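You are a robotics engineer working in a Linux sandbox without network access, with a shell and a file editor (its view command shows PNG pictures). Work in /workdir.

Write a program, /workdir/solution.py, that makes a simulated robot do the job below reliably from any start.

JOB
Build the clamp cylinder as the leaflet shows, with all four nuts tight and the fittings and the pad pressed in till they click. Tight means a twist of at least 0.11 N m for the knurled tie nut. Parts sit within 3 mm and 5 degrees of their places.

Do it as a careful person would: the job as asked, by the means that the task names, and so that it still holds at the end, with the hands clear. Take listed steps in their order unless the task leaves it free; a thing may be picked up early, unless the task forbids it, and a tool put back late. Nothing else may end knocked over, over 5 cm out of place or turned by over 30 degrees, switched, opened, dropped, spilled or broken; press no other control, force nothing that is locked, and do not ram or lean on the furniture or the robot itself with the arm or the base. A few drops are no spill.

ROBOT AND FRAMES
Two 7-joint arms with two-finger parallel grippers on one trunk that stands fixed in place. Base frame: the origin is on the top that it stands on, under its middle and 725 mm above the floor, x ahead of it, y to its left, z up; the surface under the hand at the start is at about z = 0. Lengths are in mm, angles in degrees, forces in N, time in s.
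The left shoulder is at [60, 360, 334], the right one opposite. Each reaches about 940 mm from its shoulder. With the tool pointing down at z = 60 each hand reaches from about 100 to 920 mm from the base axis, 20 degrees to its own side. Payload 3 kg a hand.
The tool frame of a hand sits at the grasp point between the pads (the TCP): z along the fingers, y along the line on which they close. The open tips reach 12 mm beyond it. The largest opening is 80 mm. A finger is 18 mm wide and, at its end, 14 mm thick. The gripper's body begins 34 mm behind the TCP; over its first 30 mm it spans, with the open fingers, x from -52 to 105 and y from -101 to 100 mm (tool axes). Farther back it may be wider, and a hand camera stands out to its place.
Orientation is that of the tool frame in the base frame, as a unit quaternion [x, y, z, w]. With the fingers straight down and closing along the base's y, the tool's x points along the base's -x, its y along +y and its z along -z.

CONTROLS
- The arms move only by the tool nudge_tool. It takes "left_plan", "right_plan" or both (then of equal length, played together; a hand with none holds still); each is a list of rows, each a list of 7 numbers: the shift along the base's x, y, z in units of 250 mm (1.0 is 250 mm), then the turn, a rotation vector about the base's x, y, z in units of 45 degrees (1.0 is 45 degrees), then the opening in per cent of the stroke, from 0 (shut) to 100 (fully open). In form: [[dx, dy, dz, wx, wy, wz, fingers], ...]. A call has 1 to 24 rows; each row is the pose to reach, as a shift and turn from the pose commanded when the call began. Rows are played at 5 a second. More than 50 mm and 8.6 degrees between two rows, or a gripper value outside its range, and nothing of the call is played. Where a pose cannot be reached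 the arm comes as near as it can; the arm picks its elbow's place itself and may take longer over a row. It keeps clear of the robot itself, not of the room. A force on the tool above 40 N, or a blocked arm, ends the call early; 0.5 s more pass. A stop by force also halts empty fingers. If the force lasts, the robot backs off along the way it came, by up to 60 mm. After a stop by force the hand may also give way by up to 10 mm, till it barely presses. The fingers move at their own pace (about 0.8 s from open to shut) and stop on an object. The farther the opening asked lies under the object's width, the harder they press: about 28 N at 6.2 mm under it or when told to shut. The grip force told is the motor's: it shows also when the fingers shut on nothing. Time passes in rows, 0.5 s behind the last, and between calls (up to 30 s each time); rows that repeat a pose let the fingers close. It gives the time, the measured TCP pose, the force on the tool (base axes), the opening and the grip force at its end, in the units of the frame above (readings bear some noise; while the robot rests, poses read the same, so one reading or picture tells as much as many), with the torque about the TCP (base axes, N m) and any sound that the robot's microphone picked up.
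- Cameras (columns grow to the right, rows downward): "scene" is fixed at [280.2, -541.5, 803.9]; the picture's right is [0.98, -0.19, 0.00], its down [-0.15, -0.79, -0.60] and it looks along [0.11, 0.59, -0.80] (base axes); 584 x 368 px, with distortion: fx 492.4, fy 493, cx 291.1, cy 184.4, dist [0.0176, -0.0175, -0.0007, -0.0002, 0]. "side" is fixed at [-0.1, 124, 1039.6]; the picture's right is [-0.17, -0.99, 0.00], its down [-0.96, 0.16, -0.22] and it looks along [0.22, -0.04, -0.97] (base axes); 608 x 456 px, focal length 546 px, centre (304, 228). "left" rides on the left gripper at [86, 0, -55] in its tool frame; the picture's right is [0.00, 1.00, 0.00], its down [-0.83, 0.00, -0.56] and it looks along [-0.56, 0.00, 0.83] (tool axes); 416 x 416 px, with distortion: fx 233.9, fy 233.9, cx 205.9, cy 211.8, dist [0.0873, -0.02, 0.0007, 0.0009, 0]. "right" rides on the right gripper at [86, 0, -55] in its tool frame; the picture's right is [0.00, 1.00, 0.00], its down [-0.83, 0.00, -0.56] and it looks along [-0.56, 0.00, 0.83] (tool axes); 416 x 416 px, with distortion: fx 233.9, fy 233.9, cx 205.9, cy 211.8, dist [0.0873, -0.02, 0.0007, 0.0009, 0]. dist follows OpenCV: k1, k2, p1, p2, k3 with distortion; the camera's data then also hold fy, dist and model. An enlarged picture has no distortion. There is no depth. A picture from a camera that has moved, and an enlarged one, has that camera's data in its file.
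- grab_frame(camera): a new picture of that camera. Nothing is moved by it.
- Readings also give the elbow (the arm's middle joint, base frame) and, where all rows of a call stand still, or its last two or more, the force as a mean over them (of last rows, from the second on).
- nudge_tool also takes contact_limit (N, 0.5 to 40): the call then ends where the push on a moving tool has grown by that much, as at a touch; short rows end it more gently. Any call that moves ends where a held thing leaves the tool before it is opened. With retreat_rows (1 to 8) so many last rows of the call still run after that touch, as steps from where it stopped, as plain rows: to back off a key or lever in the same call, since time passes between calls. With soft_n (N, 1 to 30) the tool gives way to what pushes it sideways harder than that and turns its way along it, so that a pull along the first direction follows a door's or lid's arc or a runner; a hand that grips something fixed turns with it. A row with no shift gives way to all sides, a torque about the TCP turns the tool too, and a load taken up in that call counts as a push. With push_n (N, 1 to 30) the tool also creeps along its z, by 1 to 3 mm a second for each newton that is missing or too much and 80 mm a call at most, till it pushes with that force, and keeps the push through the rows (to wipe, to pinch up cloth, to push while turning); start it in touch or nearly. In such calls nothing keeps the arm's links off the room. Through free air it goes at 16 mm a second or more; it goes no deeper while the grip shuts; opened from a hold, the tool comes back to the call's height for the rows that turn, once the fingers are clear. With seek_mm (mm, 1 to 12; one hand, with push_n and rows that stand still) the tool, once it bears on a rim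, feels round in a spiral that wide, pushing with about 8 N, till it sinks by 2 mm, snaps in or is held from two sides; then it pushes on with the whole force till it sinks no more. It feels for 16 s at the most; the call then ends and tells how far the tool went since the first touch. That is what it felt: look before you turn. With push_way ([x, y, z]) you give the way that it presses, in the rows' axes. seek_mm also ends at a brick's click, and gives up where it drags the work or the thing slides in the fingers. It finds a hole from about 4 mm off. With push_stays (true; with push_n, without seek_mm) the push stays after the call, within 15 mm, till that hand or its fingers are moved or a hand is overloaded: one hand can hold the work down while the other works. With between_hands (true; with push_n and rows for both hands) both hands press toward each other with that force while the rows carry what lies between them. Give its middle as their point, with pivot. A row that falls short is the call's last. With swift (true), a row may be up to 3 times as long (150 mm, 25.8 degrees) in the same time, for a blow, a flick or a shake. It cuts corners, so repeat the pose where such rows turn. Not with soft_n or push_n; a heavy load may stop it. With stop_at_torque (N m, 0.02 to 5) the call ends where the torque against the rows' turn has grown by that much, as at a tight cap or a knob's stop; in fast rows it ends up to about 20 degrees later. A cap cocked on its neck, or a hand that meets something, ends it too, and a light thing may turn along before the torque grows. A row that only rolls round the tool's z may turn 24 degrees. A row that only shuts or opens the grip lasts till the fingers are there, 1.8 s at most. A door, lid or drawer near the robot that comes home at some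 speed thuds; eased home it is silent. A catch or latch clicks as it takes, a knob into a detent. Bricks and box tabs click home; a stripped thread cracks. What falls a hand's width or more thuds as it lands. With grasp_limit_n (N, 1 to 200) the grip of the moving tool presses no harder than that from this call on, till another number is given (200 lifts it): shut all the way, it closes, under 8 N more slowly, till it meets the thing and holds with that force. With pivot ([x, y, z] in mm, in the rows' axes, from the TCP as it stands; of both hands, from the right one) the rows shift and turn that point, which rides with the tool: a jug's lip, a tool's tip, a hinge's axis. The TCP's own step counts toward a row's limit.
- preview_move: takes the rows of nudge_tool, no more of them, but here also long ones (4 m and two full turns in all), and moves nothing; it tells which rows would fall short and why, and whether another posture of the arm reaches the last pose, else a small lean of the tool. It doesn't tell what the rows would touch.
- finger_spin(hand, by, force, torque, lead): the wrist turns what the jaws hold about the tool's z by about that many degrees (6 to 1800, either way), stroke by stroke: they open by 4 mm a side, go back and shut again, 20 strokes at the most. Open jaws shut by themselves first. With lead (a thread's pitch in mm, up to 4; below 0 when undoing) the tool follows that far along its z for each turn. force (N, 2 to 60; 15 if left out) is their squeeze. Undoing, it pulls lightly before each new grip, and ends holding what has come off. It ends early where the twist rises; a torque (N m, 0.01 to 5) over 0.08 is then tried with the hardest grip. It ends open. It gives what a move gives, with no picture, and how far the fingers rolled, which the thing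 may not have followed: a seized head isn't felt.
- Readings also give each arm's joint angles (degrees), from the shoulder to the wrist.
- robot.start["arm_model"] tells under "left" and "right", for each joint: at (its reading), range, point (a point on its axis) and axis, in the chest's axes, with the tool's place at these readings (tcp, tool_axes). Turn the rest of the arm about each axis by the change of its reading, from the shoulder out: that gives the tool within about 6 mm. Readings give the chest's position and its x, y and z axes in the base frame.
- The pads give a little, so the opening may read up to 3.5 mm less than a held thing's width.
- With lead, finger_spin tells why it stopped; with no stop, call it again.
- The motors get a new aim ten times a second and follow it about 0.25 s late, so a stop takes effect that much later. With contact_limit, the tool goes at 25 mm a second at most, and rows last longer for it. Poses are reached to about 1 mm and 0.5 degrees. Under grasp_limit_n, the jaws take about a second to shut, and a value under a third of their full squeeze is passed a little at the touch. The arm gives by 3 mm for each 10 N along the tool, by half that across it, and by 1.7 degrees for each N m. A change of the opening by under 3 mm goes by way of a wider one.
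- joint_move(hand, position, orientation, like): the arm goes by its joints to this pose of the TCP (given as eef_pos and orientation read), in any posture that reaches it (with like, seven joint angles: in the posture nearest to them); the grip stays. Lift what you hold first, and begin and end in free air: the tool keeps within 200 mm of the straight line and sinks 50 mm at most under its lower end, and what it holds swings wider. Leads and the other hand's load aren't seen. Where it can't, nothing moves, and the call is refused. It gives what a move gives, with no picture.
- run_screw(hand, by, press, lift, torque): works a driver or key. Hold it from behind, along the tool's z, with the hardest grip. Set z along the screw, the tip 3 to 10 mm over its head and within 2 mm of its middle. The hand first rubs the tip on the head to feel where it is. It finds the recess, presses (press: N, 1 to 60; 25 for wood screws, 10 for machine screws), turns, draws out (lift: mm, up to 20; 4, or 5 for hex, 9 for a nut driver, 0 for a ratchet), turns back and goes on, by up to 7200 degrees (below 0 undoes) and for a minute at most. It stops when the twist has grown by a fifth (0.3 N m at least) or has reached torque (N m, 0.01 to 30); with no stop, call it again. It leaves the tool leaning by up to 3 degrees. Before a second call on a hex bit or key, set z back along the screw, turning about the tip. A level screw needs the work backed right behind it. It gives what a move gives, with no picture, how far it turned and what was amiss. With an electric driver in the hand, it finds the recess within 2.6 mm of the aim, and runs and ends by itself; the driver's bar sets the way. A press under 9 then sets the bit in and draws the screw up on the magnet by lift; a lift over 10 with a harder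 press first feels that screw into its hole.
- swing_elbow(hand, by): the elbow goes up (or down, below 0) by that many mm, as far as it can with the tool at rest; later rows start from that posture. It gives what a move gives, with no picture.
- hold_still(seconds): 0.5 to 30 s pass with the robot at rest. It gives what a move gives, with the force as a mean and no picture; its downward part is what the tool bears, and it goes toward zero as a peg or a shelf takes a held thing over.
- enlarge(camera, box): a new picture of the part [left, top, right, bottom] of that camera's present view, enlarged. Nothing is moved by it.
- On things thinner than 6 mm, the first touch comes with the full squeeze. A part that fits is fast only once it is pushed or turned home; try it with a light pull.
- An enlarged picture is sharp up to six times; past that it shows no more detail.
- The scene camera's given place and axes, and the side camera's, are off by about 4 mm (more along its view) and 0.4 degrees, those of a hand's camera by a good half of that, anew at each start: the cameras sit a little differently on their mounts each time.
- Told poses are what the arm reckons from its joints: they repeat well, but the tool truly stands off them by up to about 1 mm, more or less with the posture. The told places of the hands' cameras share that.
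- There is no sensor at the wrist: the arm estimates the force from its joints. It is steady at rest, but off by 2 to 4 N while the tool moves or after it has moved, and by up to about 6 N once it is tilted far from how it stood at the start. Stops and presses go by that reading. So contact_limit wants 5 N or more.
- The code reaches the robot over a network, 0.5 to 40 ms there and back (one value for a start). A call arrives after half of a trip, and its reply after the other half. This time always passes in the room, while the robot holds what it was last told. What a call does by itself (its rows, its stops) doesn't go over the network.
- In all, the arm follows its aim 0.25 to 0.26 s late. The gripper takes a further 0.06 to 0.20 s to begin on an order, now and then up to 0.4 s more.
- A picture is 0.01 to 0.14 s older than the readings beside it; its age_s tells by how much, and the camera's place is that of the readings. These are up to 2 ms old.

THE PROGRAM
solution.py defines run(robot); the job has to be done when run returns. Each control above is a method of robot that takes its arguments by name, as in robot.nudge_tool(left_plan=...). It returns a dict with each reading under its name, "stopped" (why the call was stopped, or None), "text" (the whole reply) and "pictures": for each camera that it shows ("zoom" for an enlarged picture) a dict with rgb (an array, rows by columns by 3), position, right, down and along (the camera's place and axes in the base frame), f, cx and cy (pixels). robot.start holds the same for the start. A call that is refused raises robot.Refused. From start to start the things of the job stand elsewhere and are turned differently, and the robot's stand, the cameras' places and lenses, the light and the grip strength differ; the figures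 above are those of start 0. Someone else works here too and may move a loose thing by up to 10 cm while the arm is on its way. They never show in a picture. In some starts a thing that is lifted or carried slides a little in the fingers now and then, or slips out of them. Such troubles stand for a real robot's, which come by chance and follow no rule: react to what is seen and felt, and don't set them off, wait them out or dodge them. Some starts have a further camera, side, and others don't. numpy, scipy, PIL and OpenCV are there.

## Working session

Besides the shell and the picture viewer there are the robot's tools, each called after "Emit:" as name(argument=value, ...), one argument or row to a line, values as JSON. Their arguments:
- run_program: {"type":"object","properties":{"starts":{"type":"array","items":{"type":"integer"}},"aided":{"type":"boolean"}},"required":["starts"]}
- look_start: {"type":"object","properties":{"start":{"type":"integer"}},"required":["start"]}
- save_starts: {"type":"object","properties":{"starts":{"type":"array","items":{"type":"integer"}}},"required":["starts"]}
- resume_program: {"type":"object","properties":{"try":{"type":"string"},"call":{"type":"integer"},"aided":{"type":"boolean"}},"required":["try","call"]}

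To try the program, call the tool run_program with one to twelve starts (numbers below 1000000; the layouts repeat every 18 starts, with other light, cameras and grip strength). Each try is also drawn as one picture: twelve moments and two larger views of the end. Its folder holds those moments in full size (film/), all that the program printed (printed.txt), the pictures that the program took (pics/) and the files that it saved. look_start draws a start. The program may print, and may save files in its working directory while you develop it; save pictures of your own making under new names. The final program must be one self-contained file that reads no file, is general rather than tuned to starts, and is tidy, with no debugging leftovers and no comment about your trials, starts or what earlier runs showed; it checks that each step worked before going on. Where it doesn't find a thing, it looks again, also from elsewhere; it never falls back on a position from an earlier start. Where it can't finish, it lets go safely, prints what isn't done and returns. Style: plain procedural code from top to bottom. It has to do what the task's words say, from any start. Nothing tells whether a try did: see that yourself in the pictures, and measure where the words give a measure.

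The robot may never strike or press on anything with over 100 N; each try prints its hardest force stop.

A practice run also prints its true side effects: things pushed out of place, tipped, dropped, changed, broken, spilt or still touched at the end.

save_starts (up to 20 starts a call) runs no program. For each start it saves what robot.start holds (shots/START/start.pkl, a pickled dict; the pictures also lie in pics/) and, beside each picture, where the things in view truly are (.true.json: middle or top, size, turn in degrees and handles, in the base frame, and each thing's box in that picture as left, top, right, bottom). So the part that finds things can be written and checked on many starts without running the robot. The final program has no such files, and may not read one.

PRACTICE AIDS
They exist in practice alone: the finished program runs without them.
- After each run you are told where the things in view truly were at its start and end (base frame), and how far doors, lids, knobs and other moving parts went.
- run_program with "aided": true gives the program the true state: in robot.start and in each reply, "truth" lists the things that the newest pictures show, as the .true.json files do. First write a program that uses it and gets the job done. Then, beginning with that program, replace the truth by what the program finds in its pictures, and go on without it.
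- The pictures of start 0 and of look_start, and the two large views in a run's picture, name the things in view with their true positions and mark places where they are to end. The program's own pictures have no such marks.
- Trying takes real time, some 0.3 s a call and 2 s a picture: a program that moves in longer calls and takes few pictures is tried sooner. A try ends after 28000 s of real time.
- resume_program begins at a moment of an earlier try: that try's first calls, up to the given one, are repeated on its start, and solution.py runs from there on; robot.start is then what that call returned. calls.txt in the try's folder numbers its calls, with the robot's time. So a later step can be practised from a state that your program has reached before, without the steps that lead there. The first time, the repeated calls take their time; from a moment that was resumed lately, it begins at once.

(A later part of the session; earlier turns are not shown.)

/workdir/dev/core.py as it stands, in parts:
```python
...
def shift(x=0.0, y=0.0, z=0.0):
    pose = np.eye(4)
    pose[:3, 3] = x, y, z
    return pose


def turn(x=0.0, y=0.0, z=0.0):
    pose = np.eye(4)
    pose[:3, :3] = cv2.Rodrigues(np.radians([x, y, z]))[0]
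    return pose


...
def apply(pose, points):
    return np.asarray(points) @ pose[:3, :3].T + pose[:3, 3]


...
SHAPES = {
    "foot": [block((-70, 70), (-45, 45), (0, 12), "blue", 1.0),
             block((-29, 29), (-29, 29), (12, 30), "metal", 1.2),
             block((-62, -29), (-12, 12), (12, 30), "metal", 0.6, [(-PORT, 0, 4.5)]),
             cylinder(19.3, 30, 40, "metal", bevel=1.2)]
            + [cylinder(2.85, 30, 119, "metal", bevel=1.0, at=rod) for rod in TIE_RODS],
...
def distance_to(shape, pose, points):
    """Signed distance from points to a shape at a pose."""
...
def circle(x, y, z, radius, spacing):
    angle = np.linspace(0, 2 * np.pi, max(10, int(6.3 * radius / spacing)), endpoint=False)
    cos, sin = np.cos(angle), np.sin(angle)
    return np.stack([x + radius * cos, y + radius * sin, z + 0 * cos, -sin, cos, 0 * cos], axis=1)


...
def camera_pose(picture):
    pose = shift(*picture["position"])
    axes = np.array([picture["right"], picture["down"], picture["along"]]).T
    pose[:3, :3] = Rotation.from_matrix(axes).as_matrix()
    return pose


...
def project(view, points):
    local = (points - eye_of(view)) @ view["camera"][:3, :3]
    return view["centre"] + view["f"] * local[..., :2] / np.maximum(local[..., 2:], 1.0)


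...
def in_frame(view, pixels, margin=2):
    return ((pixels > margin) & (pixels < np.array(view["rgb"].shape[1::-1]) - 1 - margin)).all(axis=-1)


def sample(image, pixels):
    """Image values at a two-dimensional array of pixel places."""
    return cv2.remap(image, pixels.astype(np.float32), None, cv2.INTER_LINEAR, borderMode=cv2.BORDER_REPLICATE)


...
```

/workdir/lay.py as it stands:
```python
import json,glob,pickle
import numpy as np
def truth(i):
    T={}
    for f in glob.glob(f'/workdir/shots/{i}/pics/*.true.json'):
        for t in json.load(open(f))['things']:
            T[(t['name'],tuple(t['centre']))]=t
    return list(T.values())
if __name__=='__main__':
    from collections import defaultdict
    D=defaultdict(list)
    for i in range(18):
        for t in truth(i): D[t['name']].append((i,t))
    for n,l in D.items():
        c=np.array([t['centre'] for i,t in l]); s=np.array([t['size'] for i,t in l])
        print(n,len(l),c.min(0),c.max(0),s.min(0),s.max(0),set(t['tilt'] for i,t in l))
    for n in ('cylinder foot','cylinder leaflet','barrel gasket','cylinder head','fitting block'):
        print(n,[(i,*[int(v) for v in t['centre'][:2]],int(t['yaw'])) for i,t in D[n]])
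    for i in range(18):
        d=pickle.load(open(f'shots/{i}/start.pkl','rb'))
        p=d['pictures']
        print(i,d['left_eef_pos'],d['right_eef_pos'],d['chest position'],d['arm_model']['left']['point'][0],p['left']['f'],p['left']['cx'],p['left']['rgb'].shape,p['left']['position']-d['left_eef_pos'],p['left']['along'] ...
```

Emit:
run_program(
  starts=[0,1,2,3,4,8,9,11,13,14,16,17],
)

```text
start 0: the program ran to its end; ended at 6 s after 18 calls; force stops 0; side effects: none; picture: runs/018_start0/film.png
truly, at the start (base frame, mm): cylinder foot middle [328.0, 106.0, 60.0], turned 33.0 degrees; barrel gasket middle [209.0, 270.0, 14.0], turned -68.0 degrees; cylinder barrel middle [237.0, 374.0, 30.0], turned 56.0 degrees; piston middle [342.0, 418.0, 50.0], turned -70.0 degrees; buffer ring middle [174.0, 27.0, 5.0], turned -60.0 degrees; cylinder head middle [260.0, -141.0, 10.0], turned 5.0 degrees; rod bush middle [189.0, -208.0, 11.0], turned 134.0 degrees; knurled tie nut middle [348.0, -183.0, 7.0], turned 98.0 degrees; knurled tie nut middle [154.0, 115.0, 7.0], turned -101.0 degrees; knurled tie nut middle [209.0, 80.0, 7.0], turned -123.0 degrees; knurled tie nut middle [364.0, -246.0, 7.0], turned 89.0 degrees; red air fitting middle [357.0, 268.0, 16.0], turned -72.0 degrees; blue air fitting middle [342.0, -48.0, 16.0], turned -55.0 degrees; pressure pad middle [377.0, 224.0, 9.0], turned -92.0 degrees; cylinder leaflet middle [542.0, 274.0, 133.0], turned -89.0 degrees; fitting block middle [395.0, -100.0, 10.0], turned -90.0 degrees
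truly, at the end (base frame, mm): cylinder foot middle [328.0, 106.0, 60.0], turned 33.0 degrees; barrel gasket middle [209.0, 270.0, 14.0], turned -68.0 degrees; cylinder barrel middle [237.0, 374.0, 30.0], turned 56.0 degrees; piston middle [342.0, 418.0, 50.0], turned -70.0 degrees; buffer ring middle [174.0, 27.0, 5.0], turned -60.0 degrees; cylinder head middle [260.0, -141.0, 10.0], turned 5.0 degrees; rod bush middle [189.0, -208.0, 11.0], turned 134.0 degrees; knurled tie nut middle [348.0, -183.0, 7.0], turned 98.0 degrees; knurled tie nut middle [154.0, 115.0, 7.0], turned -101.0 degrees; knurled tie nut middle [209.0, 80.0, 7.0], turned -123.0 degrees; knurled tie nut middle [364.0, -246.0, 7.0], turned 89.0 degrees; red air fitting middle [357.0, 268.0, 16.0], turned -72.0 degrees; blue air fitting middle [342.0, -48.0, 16.0], turned -55.0 degrees; pressure pad middle [377.0, 224.0, 9.0], turned -92.0 degrees; cylinder leaflet middle [542.0, 274.0, 133.0], turned -89.0 degrees; fitting block middle [395.0, -100.0, 10.0], turned -90.0 degrees

start 1: the program ran to its end; ended at 6 s after 18 calls; force stops 0; side effects: none; picture: runs/018_start1/film.png
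truly, at the start (base frame, mm): cylinder foot middle [401.0, 284.0, 60.0], turned 121.0 degrees; barrel gasket middle [224.0, 137.0, 14.0], turned -84.0 degrees; cylinder barrel middle [423.0, -37.0, 30.0], turned -60.0 degrees; piston middle [471.0, 43.0, 50.0], turned -172.0 degrees; buffer ring middle [150.0, 58.0, 5.0], turned 147.0 degrees; cylinder head middle [121.0, -121.0, 10.0], turned -53.0 degrees; rod bush middle [268.0, -318.0, 11.0], turned -105.0 degrees; knurled tie nut middle [275.0, -46.0, 7.0], turned 103.0 degrees; knurled tie nut middle [364.0, -80.0, 7.0], turned -118.0 degrees; knurled tie nut middle [330.0, -227.0, 7.0], turned -173.0 degrees; knurled tie nut middle [307.0, 18.0, 7.0], turned -65.0 degrees; red air fitting middle [278.0, -127.0, 16.0], turned -23.0 degrees; blue air fitting middle [290.0, -266.0, 16.0], turned 111.0 degrees; pressure pad middle [344.0, 110.0, 9.0], turned -113.0 degrees; cylinder leaflet middle [618.0, 163.0, 133.0], turned -88.0 degrees; fitting block middle [445.0, -250.0, 10.0], turned -90.0 degrees
truly, at the end (base frame, mm): cylinder foot middle [401.0, 284.0, 60.0], turned 121.0 degrees; barrel gasket middle [224.0, 137.0, 14.0], turned -84.0 degrees; cylinder barrel middle [423.0, -37.0, 30.0], turned -60.0 degrees; piston middle [471.0, 43.0, 50.0], turned -172.0 degrees; buffer ring middle [150.0, 58.0, 5.0], turned 147.0 degrees; cylinder head middle [121.0, -121.0, 10.0], turned -53.0 degrees; rod bush middle [268.0, -318.0, 11.0], turned -105.0 degrees; knurled tie nut middle [275.0, -46.0, 7.0], turned 103.0 degrees; knurled tie nut middle [364.0, -80.0, 7.0], turned -118.0 degrees; knurled tie nut middle [330.0, -227.0, 7.0], turned -173.0 degrees; knurled tie nut middle [307.0, 18.0,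 7.0], turned -65.0 degrees; red air fitting middle [278.0, -127.0, 16.0], turned -23.0 degrees; blue air fitting middle [290.0, -266.0, 16.0], turned 111.0 degrees; pressure pad middle [344.0, 110.0, 9.0], turned -113.0 degrees; cylinder leaflet middle [618.0, 163.0, 133.0], turned -88.0 degrees; fitting block middle [445.0, -250.0, 10.0], turned -90.0 degrees

start 2: the program ran to its end; ended at 5 s after 18 calls; force stops 0; side effects: none; picture: runs/018_start2/film.png
truly, at the start (base frame, mm): cylinder foot middle [316.0, 116.0, 60.0], turned 2.0 degrees; barrel gasket middle [293.0, 240.0, 14.0], turned -111.0 degrees; cylinder barrel middle [451.0, 271.0, 30.0], turned -156.0 degrees; piston middle [141.0, 56.0, 50.0], turned -114.0 degrees; buffer ring middle [88.0, 224.0, 5.0], turned -178.0 degrees; cylinder head middle [216.0, -197.0, 10.0], turned 65.0 degrees; rod bush middle [521.0, -195.0, 11.0], turned 106.0 degrees; knurled tie nut middle [408.0, 35.0, 7.0], turned 157.0 degrees; knurled tie nut middle [400.0, -217.0, 7.0], turned -131.0 degrees; knurled tie nut middle [276.0, -77.0, 7.0], turned 108.0 degrees; knurled tie nut middle [181.0, -42.0, 7.0], turned 129.0 degrees; red air fitting middle [451.0, 84.0, 16.0], turned -117.0 degrees; blue air fitting middle [552.0, -59.0, 16.0], turned 142.0 degrees; pressure pad middle [354.0, 317.0, 9.0], turned -102.0 degrees; cylinder leaflet middle [610.0, 239.0, 133.0], turned -91.0 degrees; fitting block middle [445.0, -100.0, 10.0], turned -90.0 degrees
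truly, at the end (base frame, mm): cylinder foot middle [316.0, 116.0, 60.0], turned 2.0 degrees; barrel gasket middle [293.0, 240.0, 14.0], turned -111.0 degrees; cylinder barrel middle [451.0, 271.0, 30.0], turned -156.0 degrees; piston middle [141.0, 56.0, 50.0], turned -114.0 degrees; buffer ring middle [88.0, 224.0, 5.0], turned -178.0 degrees; cylinder head middle [216.0, -197.0, 10.0], turned 65.0 degrees; rod bush middle [521.0, -195.0, 11.0], turned 106.0 degrees; knurled tie nut middle [408.0, 35.0, 7.0], turned 157.0 degrees; knurled tie nut middle [400.0, -217.0, 7.0], turned -131.0 degrees; knurled tie nut middle [276.0, -77.0, 7.0], turned 108.0 degrees; knurled tie nut middle [181.0, -42.0, 7.0], turned 129.0 degrees; red air fitting middle [451.0, 84.0, 16.0], turned -117.0 degrees; blue air fitting middle [552.0, -59.0, 16.0], turned 142.0 degrees; pressure pad middle [354.0, 317.0, 9.0], turned -102.0 degrees; cylinder leaflet middle [610.0, 239.0, 133.0], turned -91.0 degrees; fitting block middle [445.0, -100.0, 10.0], turned -90.0 degrees

start 3: the program ran to its end; ended at 6 s after 18 calls; force stops 0; side effects: none; picture: runs/018_start3/film.png
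truly, at the start (base frame, mm): cylinder foot middle [343.0, 153.0, 60.0], turned -156.0 degrees; barrel gasket middle [246.0, 288.0, 14.0], turned -77.0 degrees; cylinder barrel middle [552.0, 86.0, 30.0], turned -66.0 degrees; piston middle [161.0, 214.0, 50.0], turned 146.0 degrees; buffer ring middle [409.0, 308.0, 5.0], turned 145.0 degrees; cylinder head middle [174.0, -84.0, 10.0], turned -123.0 degrees; rod bush middle [138.0, 105.0, 11.0], turned -134.0 degrees; knurled tie nut middle [368.0, -43.0, 7.0], turned -78.0 degrees; knurled tie nut middle [466.0, 96.0, 7.0], turned 133.0 degrees; knurled tie nut middle [169.0, -200.0, 7.0], turned 40.0 degrees; knurled tie nut middle [187.0, 115.0, 7.0], turned -176.0 degrees; red air fitting middle [225.0, 65.0, 16.0], turned -149.0 degrees; blue air fitting middle [516.0, -75.0, 16.0], turned -130.0 degrees; pressure pad middle [194.0, 388.0, 9.0], turned -83.0 degrees; cylinder leaflet middle [616.0, 393.0, 133.0], turned -93.0 degrees; fitting block middle [445.0, -50.0, 10.0], turned -90.0 degrees
truly, at the end (base frame, mm): cylinder foot middle [343.0, 153.0, 60.0], turned -156.0 degrees; barrel gasket middle [246.0, 288.0, 14.0], turned -77.0 degrees; cylinder barrel middle [552.0, 86.0, 30.0], turned -66.0 degrees; piston middle [161.0, 214.0, 50.0], turned 146.0 degrees; buffer ring middle [409.0, 308.0, 5.0], turned 145.0 degrees; cylinder head middle [174.0, -84.0, 10.0], turned -123.0 degrees; rod bush middle [138.0, 105.0, 11.0], turned -134.0 degrees; knurled tie nut middle [368.0, -43.0, 7.0], turned -78.0 degrees; knurled tie nut middle [466.0, 96.0, 7.0], turned 133.0 degrees; knurled tie nut middle [169.0, -200.0, 7.0], turned 40.0 degrees; knurled tie nut middle [187.0, 115.0, 7.0], turned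 -176.0 degrees; red air fitting middle [225.0, 65.0, 16.0], turned -149.0 degrees; blue air fitting middle [516.0, -75.0, 16.0], turned -130.0 degrees; pressure pad middle [194.0, 388.0, 9.0], turned -83.0 degrees; cylinder leaflet middle [616.0, 393.0, 133.0], turned -93.0 degrees; fitting block middle [445.0, -50.0, 10.0], turned -90.0 degrees

start 4: the program ran to its end; ended at 5 s after 18 calls; force stops 0; side effects: none; picture: runs/018_start4/film.png
truly, at the start (base frame, mm): cylinder foot middle [309.0, 385.0, 60.0], turned -27.0 degrees; barrel gasket middle [209.0, 171.0, 14.0], turned -100.0 degrees; cylinder barrel middle [315.0, 144.0, 30.0], turned 160.0 degrees; piston middle [256.0, -66.0, 50.0], turned -91.0 degrees; buffer ring middle [99.0, 240.0, 5.0], turned -178.0 degrees; cylinder head middle [333.0, -298.0, 10.0], turned -137.0 degrees; rod bush middle [521.0, -169.0, 11.0], turned -157.0 degrees; knurled tie nut middle [501.0, -117.0, 7.0], turned 62.0 degrees; knurled tie nut middle [342.0, -23.0, 7.0], turned 134.0 degrees; knurled tie nut middle [241.0, -254.0, 7.0], turned 13.0 degrees; knurled tie nut middle [270.0, -219.0, 7.0], turned -66.0 degrees; red air fitting middle [97.0, -29.0, 16.0], turned 149.0 degrees; blue air fitting middle [446.0, 61.0, 16.0], turned -14.0 degrees; pressure pad middle [166.0, 8.0, 9.0], turned -54.0 degrees; cylinder leaflet middle [573.0, 287.0, 133.0], turned -92.0 degrees; fitting block middle [395.0, -150.0, 10.0], turned -90.0 degrees
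truly, at the end (base frame, mm): cylinder foot middle [309.0, 385.0, 60.0], turned -27.0 degrees; barrel gasket middle [209.0, 171.0, 14.0], turned -100.0 degrees; cylinder barrel middle [315.0, 144.0, 30.0], turned 160.0 degrees; piston middle [256.0, -66.0, 50.0], turned -91.0 degrees; buffer ring middle [99.0, 240.0, 5.0], turned -178.0 degrees; cylinder head middle [333.0, -298.0, 10.0], turned -137.0 degrees; rod bush middle [521.0, -169.0, 11.0], turned -157.0 degrees; knurled tie nut middle [501.0, -117.0, 7.0], turned 62.0 degrees; knurled tie nut middle [342.0, -23.0, 7.0], turned 134.0 degrees; knurled tie nut middle [241.0, -254.0, 7.0], turned 13.0 degrees; knurled tie nut middle [270.0, -219.0, 7.0], turned -66.0 degrees; red air fitting middle [97.0, -29.0, 16.0], turned 149.0 degrees; blue air fitting middle [446.0, 61.0, 16.0], turned -14.0 degrees; pressure pad middle [166.0, 8.0, 9.0], turned -54.0 degrees; cylinder leaflet middle [573.0, 287.0, 133.0], turned -92.0 degrees; fitting block middle [395.0, -150.0, 10.0], turned -90.0 degrees

start 8: the program ran to its end; ended at 5 s after 18 calls; force stops 0; side effects: none; picture: runs/018_start8/film.png
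truly, at the start (base frame, mm): cylinder foot middle [434.0, 230.0, 60.0], turned -89.0 degrees; barrel gasket middle [212.0, 46.0, 14.0], turned -81.0 degrees; cylinder barrel middle [263.0, -61.0, 30.0], turned -28.0 degrees; piston middle [268.0, 242.0, 50.0], turned 107.0 degrees; buffer ring middle [347.0, 304.0, 5.0], turned 75.0 degrees; cylinder head middle [412.0, -91.0, 10.0], turned -103.0 degrees; rod bush middle [207.0, -148.0, 11.0], turned 93.0 degrees; knurled tie nut middle [337.0, -55.0, 7.0], turned 155.0 degrees; knurled tie nut middle [333.0, -212.0, 7.0], turned 140.0 degrees; knurled tie nut middle [234.0, -267.0, 7.0], turned 149.0 degrees; knurled tie nut middle [316.0, -162.0, 7.0], turned -3.0 degrees; red air fitting middle [527.0, -119.0, 16.0], turned 46.0 degrees; blue air fitting middle [339.0, -290.0, 16.0], turned -120.0 degrees; pressure pad middle [461.0, 69.0, 9.0], turned -12.0 degrees; cylinder leaflet middle [621.0, 150.0, 133.0], turned -88.0 degrees; fitting block middle [445.0, -250.0, 10.0], turned -90.0 degrees
truly, at the end (base frame, mm): cylinder foot middle [434.0, 230.0, 60.0], turned -89.0 degrees; barrel gasket middle [212.0, 46.0, 14.0], turned -81.0 degrees; cylinder barrel middle [263.0, -61.0, 30.0], turned -28.0 degrees; piston middle [268.0, 242.0, 50.0], turned 107.0 degrees; buffer ring middle [347.0, 304.0, 5.0], turned 75.0 degrees; cylinder head middle [412.0, -91.0, 10.0], turned -103.0 degrees; rod bush middle [207.0, -148.0, 11.0], turned 93.0 degrees; knurled tie nut middle [337.0, -55.0, 7.0], turned 155.0 degrees; knurled tie nut middle [333.0, -212.0, 7.0], turned 140.0 degrees; knurled tie nut middle [234.0, -267.0, 7.0], turned 149.0 degrees; knurled tie nut middle [316.0, -162.0, 7.0], turned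 -3.0 degrees; red air fitting middle [527.0, -119.0, 16.0], turned 46.0 degrees; blue air fitting middle [339.0, -290.0, 16.0], turned -120.0 degrees; pressure pad middle [461.0, 69.0, 9.0], turned -12.0 degrees; cylinder leaflet middle [621.0, 150.0, 133.0], turned -88.0 degrees; fitting block middle [445.0, -250.0, 10.0], turned -90.0 degrees

start 9: the program ran to its end; ended at 6 s after 18 calls; force stops 0; side effects: none; picture: runs/018_start9/film.png
truly, at the start (base frame, mm): cylinder foot middle [319.0, 8.0, 60.0], turned 63.0 degrees; barrel gasket middle [252.0, 222.0, 14.0], turned -87.0 degrees; cylinder barrel middle [399.0, 145.0, 30.0], turned -128.0 degrees; piston middle [252.0, 305.0, 50.0], turned 34.0 degrees; buffer ring middle [145.0, -42.0, 5.0], turned -15.0 degrees; cylinder head middle [212.0, -141.0, 10.0], turned 98.0 degrees; rod bush middle [580.0, 40.0, 11.0], turned 62.0 degrees; knurled tie nut middle [458.0, 139.0, 7.0], turned 63.0 degrees; knurled tie nut middle [234.0, 117.0, 7.0], turned -170.0 degrees; knurled tie nut middle [222.0, -310.0, 7.0], turned 152.0 degrees; knurled tie nut middle [375.0, -170.0, 7.0], turned 112.0 degrees; red air fitting middle [405.0, -135.0, 8.0], turned -126.0 degrees; blue air fitting middle [422.0, 60.0, 16.0], turned 29.0 degrees; pressure pad middle [329.0, 162.0, 9.0], turned 24.0 degrees; cylinder leaflet middle [588.0, 289.0, 133.0], turned -88.0 degrees; fitting block middle [443.0, -129.0, 10.0], turned -91.0 degrees
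truly, at the end (base frame, mm): cylinder foot middle [319.0, 8.0, 60.0], turned 63.0 degrees; barrel gasket middle [252.0, 222.0, 14.0], turned -87.0 degrees; cylinder barrel middle [399.0, 145.0, 30.0], turned -128.0 degrees; piston middle [252.0, 305.0, 50.0], turned 34.0 degrees; buffer ring middle [145.0, -42.0, 5.0], turned -15.0 degrees; cylinder head middle [212.0, -141.0, 10.0], turned 98.0 degrees; rod bush middle [580.0, 40.0, 11.0], turned 62.0 degrees; knurled tie nut middle [458.0, 139.0, 7.0], turned 63.0 degrees; knurled tie nut middle [234.0, 117.0, 7.0], turned -170.0 degrees; knurled tie nut middle [222.0, -310.0, 7.0], turned 152.0 degrees; knurled tie nut middle [375.0, -170.0, 7.0], turned 112.0 degrees; red air fitting middle [405.0, -135.0, 8.0], turned -126.0 degrees; blue air fitting middle [422.0, 60.0, 16.0], turned 29.0 degrees; pressure pad middle [329.0, 162.0, 9.0], turned 24.0 degrees; cylinder leaflet middle [588.0, 289.0, 133.0], turned -88.0 degrees; fitting block middle [443.0, -129.0, 10.0], turned -91.0 degrees

start 11: the program ran to its end; ended at 5 s after 18 calls; force stops 0; side effects: none; picture: runs/018_start11/film.png
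truly, at the start (base frame, mm): cylinder foot middle [327.0, 60.0, 60.0], turned 177.0 degrees; barrel gasket middle [165.0, 141.0, 14.0], turned -77.0 degrees; cylinder barrel middle [452.0, 113.0, 30.0], turned 0.0 degrees; piston middle [446.0, 200.0, 50.0], turned 131.0 degrees; buffer ring middle [330.0, 331.0, 5.0], turned 95.0 degrees; cylinder head middle [313.0, -200.0, 10.0], turned -82.0 degrees; rod bush middle [94.0, -157.0, 11.0], turned 57.0 degrees; knurled tie nut middle [69.0, 170.0, 7.0], turned 82.0 degrees; knurled tie nut middle [357.0, 150.0, 7.0], turned 53.0 degrees; knurled tie nut middle [226.0, -39.0, 7.0], turned 131.0 degrees; knurled tie nut middle [137.0, -54.0, 7.0], turned -91.0 degrees; red air fitting middle [414.0, -30.0, 16.0], turned 38.0 degrees; blue air fitting middle [170.0, -58.0, 16.0], turned -174.0 degrees; pressure pad middle [279.0, -39.0, 9.0], turned 61.0 degrees; cylinder leaflet middle [614.0, 206.0, 133.0], turned -91.0 degrees; fitting block middle [445.0, -150.0, 10.0], turned -90.0 degrees
truly, at the end (base frame, mm): cylinder foot middle [327.0, 60.0, 60.0], turned 177.0 degrees; barrel gasket middle [165.0, 141.0, 14.0], turned -77.0 degrees; cylinder barrel middle [452.0, 113.0, 30.0], turned 0.0 degrees; piston middle [446.0, 200.0, 50.0], turned 131.0 degrees; buffer ring middle [330.0, 331.0, 5.0], turned 95.0 degrees; cylinder head middle [313.0, -200.0, 10.0], turned -82.0 degrees; rod bush middle [94.0, -157.0, 11.0], turned 57.0 degrees; knurled tie nut middle [69.0, 170.0, 7.0], turned 82.0 degrees; knurled tie nut middle [357.0, 150.0, 7.0], turned 53.0 degrees; knurled tie nut middle [226.0, -39.0, 7.0], turned 131.0 degrees; knurled tie nut middle [137.0, -54.0, 7.0], turned -91.0 degrees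; red air fitting middle [414.0, -30.0, 16.0], turned 38.0 degrees; blue air fitting middle [170.0, -58.0, 16.0], turned -174.0 degrees; pressure pad middle [279.0, -39.0, 9.0], turned 61.0 degrees; cylinder leaflet middle [614.0, 206.0, 133.0], turned -91.0 degrees; fitting block middle [445.0, -150.0, 10.0], turned -90.0 degrees

start 13: the program ran to its end; ended at 6 s after 18 calls; force stops 0; side effects: none; picture: runs/018_start13/film.png
truly, at the start (base frame, mm): cylinder foot middle [270.0, -78.0, 60.0], turned 166.0 degrees; barrel gasket middle [143.0, 50.0, 14.0], turned -81.0 degrees; cylinder barrel middle [430.0, -60.0, 30.0], turned 90.0 degrees; piston middle [197.0, 208.0, 50.0], turned -160.0 degrees; buffer ring middle [280.0, 85.0, 5.0], turned 8.0 degrees; cylinder head middle [573.0, -223.0, 10.0], turned -81.0 degrees; rod bush middle [341.0, -274.0, 11.0], turned -24.0 degrees; knurled tie nut middle [393.0, -127.0, 7.0], turned 95.0 degrees; knurled tie nut middle [438.0, -126.0, 7.0], turned 123.0 degrees; knurled tie nut middle [275.0, -193.0, 7.0], turned 180.0 degrees; knurled tie nut middle [391.0, -197.0, 7.0], turned 8.0 degrees; red air fitting middle [366.0, -411.0, 16.0], turned 124.0 degrees; blue air fitting middle [447.0, -3.0, 16.0], turned 3.0 degrees; pressure pad middle [285.0, 207.0, 9.0], turned 108.0 degrees; cylinder leaflet middle [629.0, 150.0, 133.0], turned -90.0 degrees; fitting block middle [445.0, -250.0, 10.0], turned -90.0 degrees
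truly, at the end (base frame, mm): cylinder foot middle [270.0, -78.0, 60.0], turned 166.0 degrees; barrel gasket middle [143.0, 50.0, 14.0], turned -81.0 degrees; cylinder barrel middle [430.0, -60.0, 30.0], turned 90.0 degrees; piston middle [197.0, 208.0, 50.0], turned -160.0 degrees; buffer ring middle [280.0, 85.0, 5.0], turned 8.0 degrees; cylinder head middle [573.0, -223.0, 10.0], turned -81.0 degrees; rod bush middle [341.0, -274.0, 11.0], turned -24.0 degrees; knurled tie nut middle [393.0, -127.0, 7.0], turned 95.0 degrees; knurled tie nut middle [438.0, -126.0, 7.0], turned 123.0 degrees; knurled tie nut middle [275.0, -193.0, 7.0], turned 180.0 degrees; knurled tie nut middle [391.0, -197.0, 7.0], turned 8.0 degrees; red air fitting middle [366.0, -411.0, 16.0], turned 124.0 degrees; blue air fitting middle [447.0, -3.0, 16.0], turned 3.0 degrees; pressure pad middle [285.0, 207.0, 9.0], turned 108.0 degrees; cylinder leaflet middle [629.0, 150.0, 133.0], turned -90.0 degrees; fitting block middle [445.0, -250.0, 10.0], turned -90.0 degrees

start 14: the program ran to its end; ended at 6 s after 18 calls; force stops 0; side effects: none; picture: runs/018_start14/film.png
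truly, at the start (base frame, mm): cylinder foot middle [312.0, 285.0, 60.0], turned 3.0 degrees; barrel gasket middle [303.0, 394.0, 14.0], turned -121.0 degrees; cylinder barrel middle [380.0, 556.0, 30.0], turned -177.0 degrees; piston middle [318.0, 170.0, 50.0], turned 75.0 degrees; buffer ring middle [167.0, 315.0, 5.0], turned -43.0 degrees; cylinder head middle [100.0, 121.0, 10.0], turned 140.0 degrees; rod bush middle [459.0, 180.0, 11.0], turned 16.0 degrees; knurled tie nut middle [281.0, 85.0, 7.0], turned 76.0 degrees; knurled tie nut middle [490.0, -92.0, 7.0], turned 163.0 degrees; knurled tie nut middle [294.0, -85.0, 7.0], turned 80.0 degrees; knurled tie nut middle [290.0, 16.0, 7.0], turned -168.0 degrees; red air fitting middle [102.0, 199.0, 16.0], turned -162.0 degrees; blue air fitting middle [173.0, 234.0, 16.0], turned 129.0 degrees; pressure pad middle [400.0, 414.0, 9.0], turned -32.0 degrees; fitting block middle [445.0, 50.0, 10.0], turned -90.0 degrees; cylinder leaflet middle [623.0, 393.0, 133.0], turned -89.0 degrees
truly, at the end (base frame, mm): cylinder foot middle [312.0, 285.0, 60.0], turned 3.0 degrees; barrel gasket middle [303.0, 394.0, 14.0], turned -121.0 degrees; cylinder barrel middle [380.0, 556.0, 30.0], turned -177.0 degrees; piston middle [318.0, 170.0, 50.0], turned 75.0 degrees; buffer ring middle [167.0, 315.0, 5.0], turned -43.0 degrees; cylinder head middle [100.0, 121.0, 10.0], turned 140.0 degrees; rod bush middle [459.0, 180.0, 11.0], turned 16.0 degrees; knurled tie nut middle [281.0, 85.0, 7.0], turned 76.0 degrees; knurled tie nut middle [490.0, -92.0, 7.0], turned 163.0 degrees; knurled tie nut middle [294.0, -85.0, 7.0], turned 80.0 degrees; knurled tie nut middle [290.0, 16.0, 7.0], turned -168.0 degrees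; red air fitting middle [102.0, 199.0, 16.0], turned -162.0 degrees; blue air fitting middle [173.0, 234.0, 16.0], turned 129.0 degrees; pressure pad middle [400.0, 414.0, 9.0], turned -32.0 degrees; cylinder leaflet middle [623.0, 393.0, 133.0], turned -89.0 degrees; gasket rest middle [303.0, 394.0, 6.0], turned -121.0 degrees

start 16: the program ran to its end; ended at 6 s after 18 calls; force stops 0; side effects: none; picture: runs/018_start16/film.png
truly, at the start (base frame, mm): cylinder foot middle [617.0, 10.0, 60.0], turned 76.0 degrees; barrel gasket middle [208.0, 285.0, 14.0], turned -84.0 degrees; cylinder barrel middle [367.0, 145.0, 30.0], turned 71.0 degrees; piston middle [375.0, 351.0, 50.0], turned 131.0 degrees; buffer ring middle [430.0, 77.0, 5.0], turned 165.0 degrees; cylinder head middle [342.0, -178.0, 10.0], turned -175.0 degrees; rod bush middle [278.0, -24.0, 11.0], turned 77.0 degrees; knurled tie nut middle [202.0, -6.0, 7.0], turned -139.0 degrees; knurled tie nut middle [497.0, -12.0, 7.0], turned 17.0 degrees; knurled tie nut middle [248.0, -112.0, 7.0], turned -102.0 degrees; knurled tie nut middle [336.0, -57.0, 7.0], turned -152.0 degrees; red air fitting middle [227.0, 88.0, 16.0], turned -148.0 degrees; blue air fitting middle [458.0, 244.0, 16.0], turned 103.0 degrees; pressure pad middle [333.0, 213.0, 9.0], turned 171.0 degrees; cylinder leaflet middle [603.0, 358.0, 133.0], turned -93.0 degrees; fitting block middle [445.0, -50.0, 10.0], turned -90.0 degrees
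truly, at the end (base frame, mm): cylinder foot middle [617.0, 10.0, 60.0], turned 76.0 degrees; barrel gasket middle [208.0, 285.0, 14.0], turned -84.0 degrees; cylinder barrel middle [367.0, 145.0, 30.0], turned 71.0 degrees; piston middle [375.0, 351.0, 50.0], turned 131.0 degrees; buffer ring middle [430.0, 77.0, 5.0], turned 165.0 degrees; cylinder head middle [342.0, -178.0, 10.0], turned -175.0 degrees; rod bush middle [278.0, -24.0, 11.0], turned 77.0 degrees; knurled tie nut middle [202.0, -6.0, 7.0], turned -139.0 degrees; knurled tie nut middle [497.0, -12.0, 7.0], turned 17.0 degrees; knurled tie nut middle [248.0, -112.0, 7.0], turned -102.0 degrees; knurled tie nut middle [336.0, -57.0, 7.0], turned -152.0 degrees; red air fitting middle [227.0, 88.0, 16.0], turned -148.0 degrees; blue air fitting middle [458.0, 244.0, 16.0], turned 103.0 degrees; pressure pad middle [333.0, 213.0, 9.0], turned 171.0 degrees; cylinder leaflet middle [603.0, 358.0, 133.0], turned -93.0 degrees; fitting block middle [445.0, -50.0, 10.0], turned -90.0 degrees

start 17: the program ran to its end; ended at 6 s after 18 calls; force stops 0; side effects: none; picture: runs/018_start17/film.png
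truly, at the start (base frame, mm): cylinder foot middle [377.0, 229.0, 60.0], turned -67.0 degrees; barrel gasket middle [360.0, 484.0, 14.0], turned -55.0 degrees; cylinder barrel middle [259.0, 320.0, 30.0], turned 89.0 degrees; piston middle [255.0, 190.0, 50.0], turned -57.0 degrees; buffer ring middle [58.0, 517.0, 5.0], turned -22.0 degrees; cylinder head middle [541.0, -89.0, 10.0], turned -71.0 degrees; rod bush middle [94.0, -20.0, 11.0], turned -83.0 degrees; knurled tie nut middle [271.0, 24.0, 7.0], turned -22.0 degrees; knurled tie nut middle [549.0, 209.0, 7.0], turned 104.0 degrees; knurled tie nut middle [129.0, 214.0, 7.0], turned -128.0 degrees; knurled tie nut middle [517.0, 111.0, 7.0], turned -38.0 degrees; red air fitting middle [565.0, 129.0, 16.0], turned -177.0 degrees; blue air fitting middle [486.0, 312.0, 16.0], turned -159.0 degrees; pressure pad middle [449.0, 503.0, 9.0], turned 19.0 degrees; gasket rest middle [360.0, 484.0, 6.0], turned -55.0 degrees; cylinder leaflet middle [621.0, 501.0, 133.0], turned -91.0 degrees
truly, at the end (base frame, mm): cylinder foot middle [377.0, 229.0, 60.0], turned -67.0 degrees; barrel gasket middle [360.0, 484.0, 14.0], turned -55.0 degrees; cylinder barrel middle [259.0, 320.0, 30.0], turned 89.0 degrees; piston middle [255.0, 190.0, 50.0], turned -57.0 degrees; buffer ring middle [58.0, 517.0, 5.0], turned -22.0 degrees; cylinder head middle [541.0, -89.0, 10.0], turned -71.0 degrees; rod bush middle [94.0, -20.0, 11.0], turned -83.0 degrees; knurled tie nut middle [271.0, 24.0, 7.0], turned -22.0 degrees; knurled tie nut middle [549.0, 209.0, 7.0], turned 104.0 degrees; knurled tie nut middle [129.0, 214.0, 7.0], turned -128.0 degrees; knurled tie nut middle [517.0, 111.0, 7.0], turned -38.0 degrees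; red air fitting middle [565.0, 129.0, 16.0], turned -177.0 degrees; blue air fitting middle [486.0, 312.0, 16.0], turned -159.0 degrees; pressure pad middle [449.0, 503.0, 9.0], turned 19.0 degrees; cylinder leaflet middle [621.0, 501.0, 133.0], turned -91.0 degrees; gasket rest middle [360.0, 484.0, 6.0], turned -55.0 degrees
```

```bash
cd /workdir; for d in runs/01[89]* runs/02*; do echo $d $(grep -v '^ ' $d/printed.txt | tr '\n' ' '); done
```

```text
runs/018_start0 1798037392.9221888 0.9106917814774946 [-0.15 0.29 -0.46 0.24 -0. 0.02] 0.9367738203568892 [-0.52 -0.34 4.48 -0.11 -0. -0.03] 1798037407.8027427
runs/018_start1 1798037412.965109 0.7945791591297496 [-0.04 -0.29 1.6 0.01 -0. 0.07] 0.8641199632124468 [-0.12 -1.47 -1.62 0.05 0. -0.03] 1798037426.777337
runs/018_start11 1798037371.6228356 0.8986233797940341 [-3.14 1.42 5.38 -0.03 -0. 0.04] 0.8647038719870828 [-0.28 0.32 2.69 0.1 0. -0.18] 1798037386.8397126
runs/018_start13 1798037391.7465582 0.8146469809792258 [ 0.51 -1.18 0.19 0.09 -0. 0.05] 0.8939946781505238 [ 0.81 0.25 -2.87 -0.15 0. 0.04] 1798037405.9378448
runs/018_start14 1798037391.5929134 0.9330448670820757 [ 3.12 -1.67 -3.73 0.15 0. 0.1 ] 0.9320206208662554 [ 0.15 0.98 2.4 -0.2 -0. -0.06] 1798037406.9512095
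runs/018_start16 1798037414.5029294 0.9276931069113992 [ 2.42 3. -2.33 0.13 -0. -0.09] 0.945445407520641 [-2.15 2.47 1.09 -0.02 0. 0.01] 1798037428.775834
runs/018_start17 1798037371.6311262 0.9334480979225852 [ 0.71 -1.12 0.23 -0.09 -0. 0.12] 0.9337340268221769 [-0.51 0.93 -0.25 0.18 0. -0.2 ] 1798037387.1293104
runs/018_start2 1798037371.6152675 0.9008343436501243 [ 0.68 -0.94 -1.33 0.18 -0. -0.05] 0.916968432339755 [-0.98 0.91 1.81 -0.04 0. -0. ] 1798037387.3834631
runs/018_start3 1798037412.728523 0.8508250496604226 [-1.41 2.17 1.89 0.17 0. -0.09] 0.9153830788352273 [-0.17 1.48 -0.1 -0.05 0. -0.14] 1798037426.756193
runs/018_start4 1798037391.9740024 0.8605761961503462 [ 0.69 2.94 -2.27 -0.01 0. 0.16] 0.9096155166625977 [ 0.93 1.78 1.03 -0.01 0. -0.14] 1798037407.0204172
runs/018_start8 1798037371.597802 0.8279438018798828 [ 5.66 0.53 -3.37 0.22 -0. -0.04] 0.8896535526622426 [ 1.7 0.65 -2.06 -0.07 -0. -0.02] 1798037385.4646487
runs/018_start9 1798037413.1487236 0.8688762838190253 [ 2.48 -1.49 1.16 0.09 -0. 0.11] 0.9213093844327059 [ 1.42 -1.59 -3.46 -0.26 0. 0.06] 1798037426.593714
runs/02*grep: runs/02*/printed.txt: No such file or directory
```

```bash
cd /workdir && python3 - <<'EOF'
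import pickle,glob,numpy as np,cv2
tiles=[]
for i in (0,8,9,13,14,17):
    L=pickle.load(open(f'runs/018_start{i}/log.pkl','rb'))
    tiles+=[L[9]['rgb'],L[4]['rgb']]
o=np.vstack([np.hstack(tiles[k*4:k*4+4]) for k in range(3)])
cv2.imwrite('/tmp/m.png',o[...,::-1])
EOF
```

```text
(no output)
```

View /tmp/m.png

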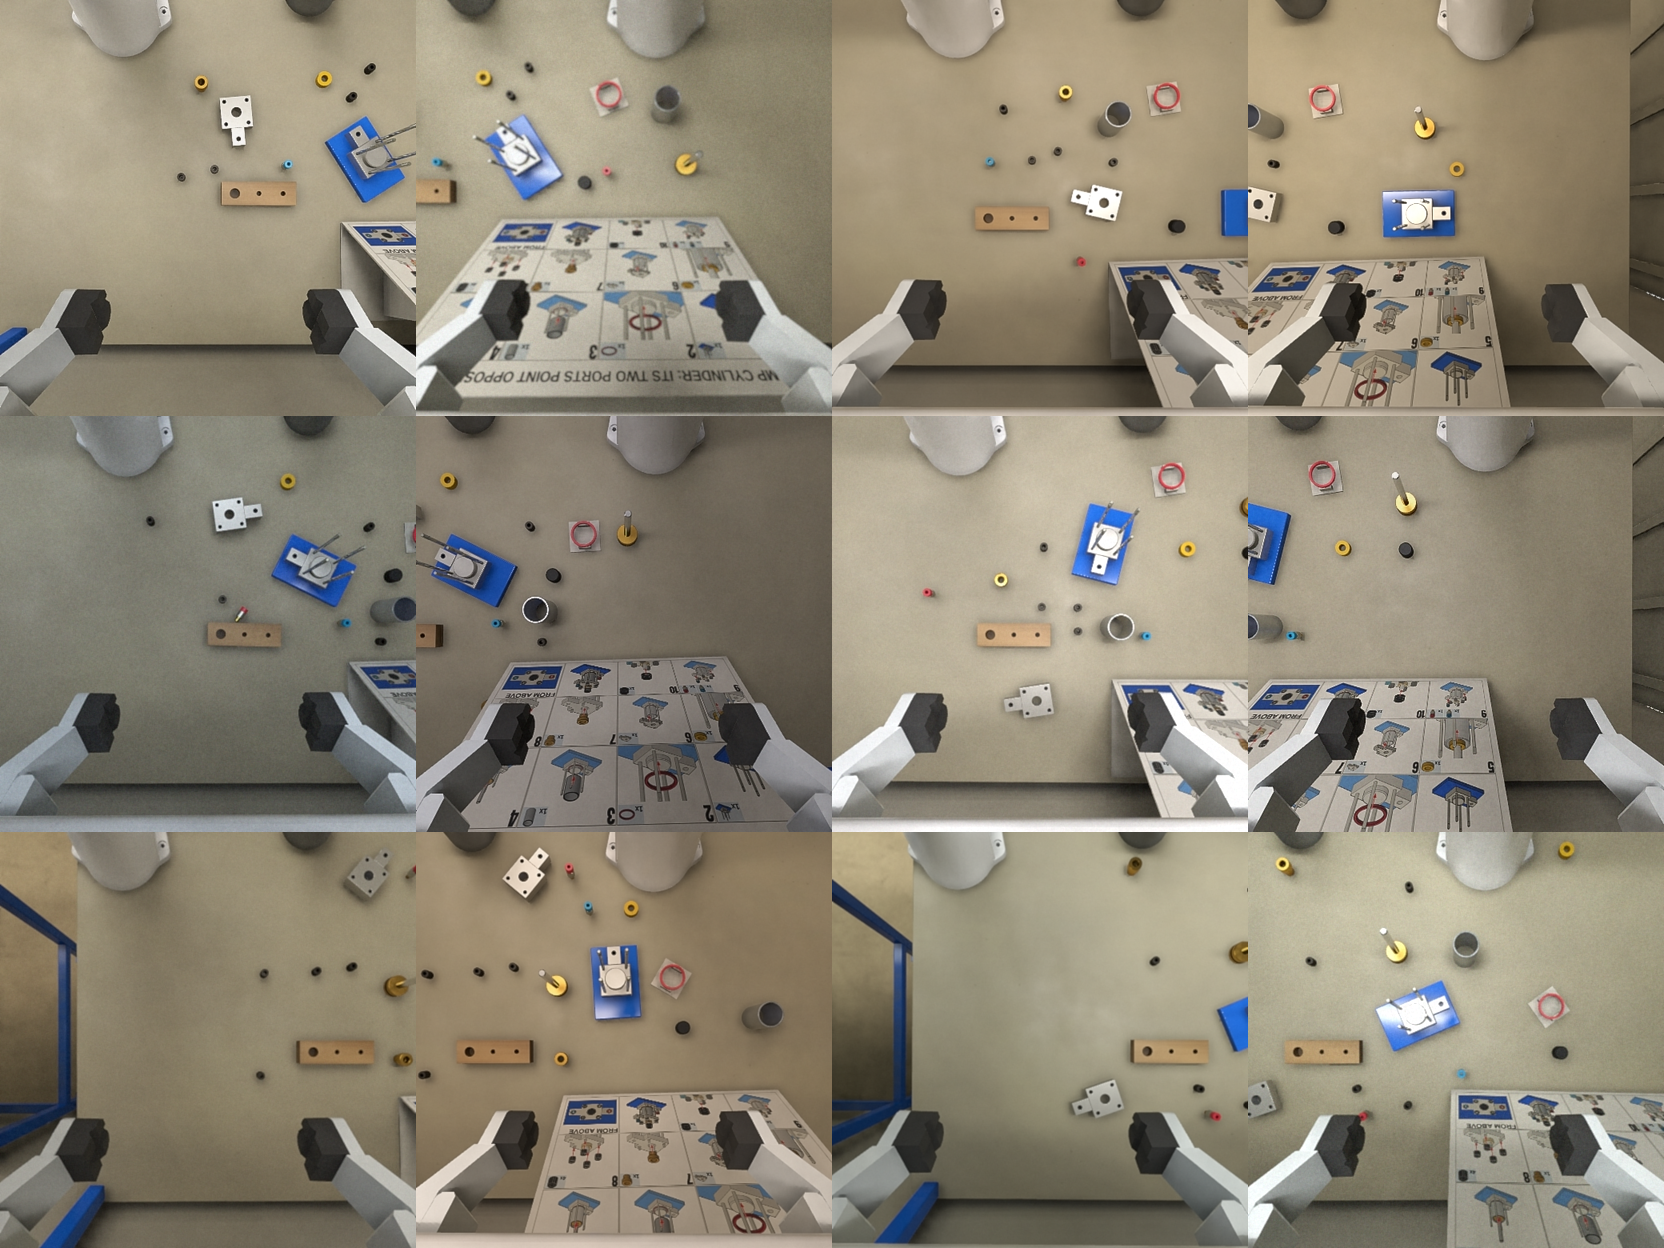

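```bash
cd /workdir && cat > dev/d0.py <<'EOF'
import sys;sys.path.insert(0,'/workdir');sys.path.insert(0,'/workdir/dev')
import glob,pickle,time
exec(''.join(open(f).read() for f in sorted(glob.glob('/workdir/src/*.py'))))
from lay import truth
np.set_printoptions(precision=2,suppress=True,linewidth=200)
NAMES={'cylinder foot':'foot','barrel gasket':'gasket','cylinder barrel':'barrel','piston':'piston','buffer ring':'buffer ring','cylinder head':'head','rod bush':'bush','knurled tie nut':'nut','red air fitting':'red fitting','blue air fitting':'blue fitting','pressure pad':'pad','cylinder leaflet':'leaflet','fitting block':'fitting block','gasket rest':'gasket rest'}
def true_things(i):
    out=[]
    for t in truth(i%18):
        k=NAMES[t['name']];P=shift(*t['centre'][:2],t['foot_top_z'][0])@turn(z=t['yaw'])
        if k=='head': P=P@shift(-16.5)
        out.append((k,P,t))
    return out
def load(path):
    L=pickle.load(open(path,'rb'))
    for v in L: v['rgb']=v['rgb'].astype(np.float32)
    return L
def draw(im,view,edges,c=(255,0,255),s=1):
    for p in project(view,edges[:,:3]):
        cv2.circle(im,(int((p[0]+.5)*s),int((p[1]+.5)*s)),1 if s>1 else 0,c,-1)
def save(tiles,cols,path='/tmp/m.png'):
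    tiles=[np.clip(t,0,255).astype(np.uint8) for t in tiles];tiles+=[tiles[0]*0]*(-len(tiles)%cols)
    cv2.imwrite(path,np.vstack([np.hstack(tiles[k:k+cols]) for k in range(0,len(tiles),cols)])[...,::-1])
S18=[0,1,2,3,4,8,9,11,13,14,16,17]
EOF
cat > dev/t2.py <<'EOF'
exec(open('/workdir/dev/d0.py').read())
from collections import defaultdict
D=defaultdict(list);tiles=[];crops=defaultdict(list)
rng=np.random.default_rng(0)
for i in S18:
    L=load(f'/workdir/runs/018_start{i}/log.pkl')
    if i==0:
        for v in L[4:9]: print(v['f'],v['centre'],v['camera'][:3,2],np.median(v['rgb'].reshape(-1,3),axis=0))
    for w in (4,9):
        table=np.median(L[w]['rgb'][40:240,60:356].reshape(-1,3),axis=0)
        for v in L[w+1:w+5]:
            for k,P,t in true_things(i):
                if k not in SHAPES or t['tilt']: continue
                s=SHAPES[k][0];pts=apply(P,s['middle']+rng.uniform(-1,1,(400,3))*s['half']);pts=pts[distance_to([s],P,pts)<-0.8]
                px=project(v,pts)
                if not in_frame(v,px,5).all() or project(L[w],pts)[:,1].max()>270: continue
                r=np.log((sample(v['rgb'],px[None])[0]+4)/(table+4))
                D[k].append(np.median(np.c_[r.mean(1),r[:,0]-r[:,1],r[:,1]-r[:,2]],axis=0))
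for k,l in D.items():
    l=np.array(l);print('%-14s'%k,len(l),'lum',np.percentile(l[:,0],[0,10,50,90,100]),'r-g',np.percentile(l[:,1],[0,10,50,90,100]),'g-b',np.percentile(l[:,2],[0,10,50,90,100]))
for i in range(18):
    d=pickle.load(open(f'/workdir/shots/{i}/start.pkl','rb'))
    P=[P for k,P,t in true_things(i) if k=='leaflet'][0]@turn(z=90)
    if i in S18: v=load(f'/workdir/runs/018_start{i}/log.pkl')[5:9]
    else:
        p=d['pictures']['left'];v=[dict(rgb=p['rgb'].astype(np.float32),f=p['f'],centre=np.array([p['cx'],p['cy']]),camera=camera_pose(p)) for p in (d['pictures'].get('side',d['pictures']['scene']),p)]
    u,w=np.meshgrid(np.linspace(220,-220,330),np.linspace(1.03,-0.05,220))
    pts=apply(P,np.stack([-96.5+w*180,u,w*263],-1));o=np.zeros((220,330,3))
    for x in v:
        px=project(x,pts);m=in_frame(x,px);o[m]=sample(x['rgb'],px)[m]
    tiles.append(o*170/np.median(o[o>0]))
save(tiles,5)
EOF
python3 dev/t2.py
```

```text
246.1 [205.9 211.2] [ 0.   -0.01 -1.  ] [158. 152. 135.]
441.9 [370.  380.3] [ 0.   -0.01 -1.  ] [175. 167. 144.]
434.6 [367.1 131.7] [ 0.   -0.01 -1.  ] [171. 163. 143.]
443.3 [ 37.6 380.9] [ 0.   -0.01 -1.  ] [134. 127. 104.]
434.4 [ 41.2 131.6] [ 0.   -0.01 -1.  ] [147. 141. 123.]
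foot           15 lum [-0.52 -0.48 -0.16  0.06  0.14] r-g [-0.57 -0.54 -0.29 -0.14 -0.13] g-b [-0.73 -0.7  -0.57 -0.35 -0.32]
gasket         18 lum [-0.51 -0.43 -0.28 -0.12  0.18] r-g [0.44 0.56 0.74 0.91 1.1 ] g-b [-0.33 -0.27 -0.2  -0.15 -0.13]
buffer ring    29 lum [-0.47 -0.29 -0.12 -0.01  0.05] r-g [0.13 0.14 0.15 0.16 0.17] g-b [0.66 0.69 0.82 1.14 1.32]
nut            118 lum [-1.66 -1.34 -1.02 -0.67 -0.5 ] r-g [-0.01  0.01  0.02  0.04  0.06] g-b [-0.08 -0.04 -0.01  0.03  0.1 ]
red fitting    22 lum [-0.63 -0.48 -0.26  0.03  0.19] r-g [0.42 0.43 0.8  1.1  1.13] g-b [-0.36 -0.32 -0.24 -0.15 -0.14]
blue fitting   26 lum [-0.6  -0.49 -0.27 -0.05  0.04] r-g [-1.31 -1.17 -0.87 -0.62 -0.51] g-b [-0.4  -0.4  -0.36 -0.32 -0.3 ]
pad            28 lum [-1.39 -1.21 -0.91 -0.71 -0.67] r-g [-0.06 -0.05 -0.04 -0.03 -0.02] g-b [-0.15 -0.14 -0.12 -0.1  -0.09]
barrel         21 lum [-0.67 -0.65 -0.46 -0.27 -0.16] r-g [-0.07 -0.04 -0.03 -0.   -0.  ] g-b [-0.14 -0.11 -0.04 -0.01  0.01]
piston         21 lum [-0.64 -0.52 -0.    0.33  0.35] r-g [-0.04  0.    0.13  0.21  0.22] g-b [0.16 0.31 0.56 0.68 0.73]
bush           19 lum [-0.87 -0.71 -0.17  0.17  0.65] r-g [-0.07  0.01  0.18  0.21  0.23] g-b [0.22 0.32 0.59 0.7  0.75]
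head           14 lum [0.08 0.12 0.4  0.51 0.66] r-g [-0.1  -0.08 -0.04 -0.03 -0.03] g-b [-0.2  -0.18 -0.12 -0.1  -0.09]
fitting block  14 lum [-0.22 -0.18 -0.09 -0.03  0.01] r-g [0.12 0.12 0.14 0.15 0.17] g-b [0.11 0.11 0.13 0.17 0.18]
```

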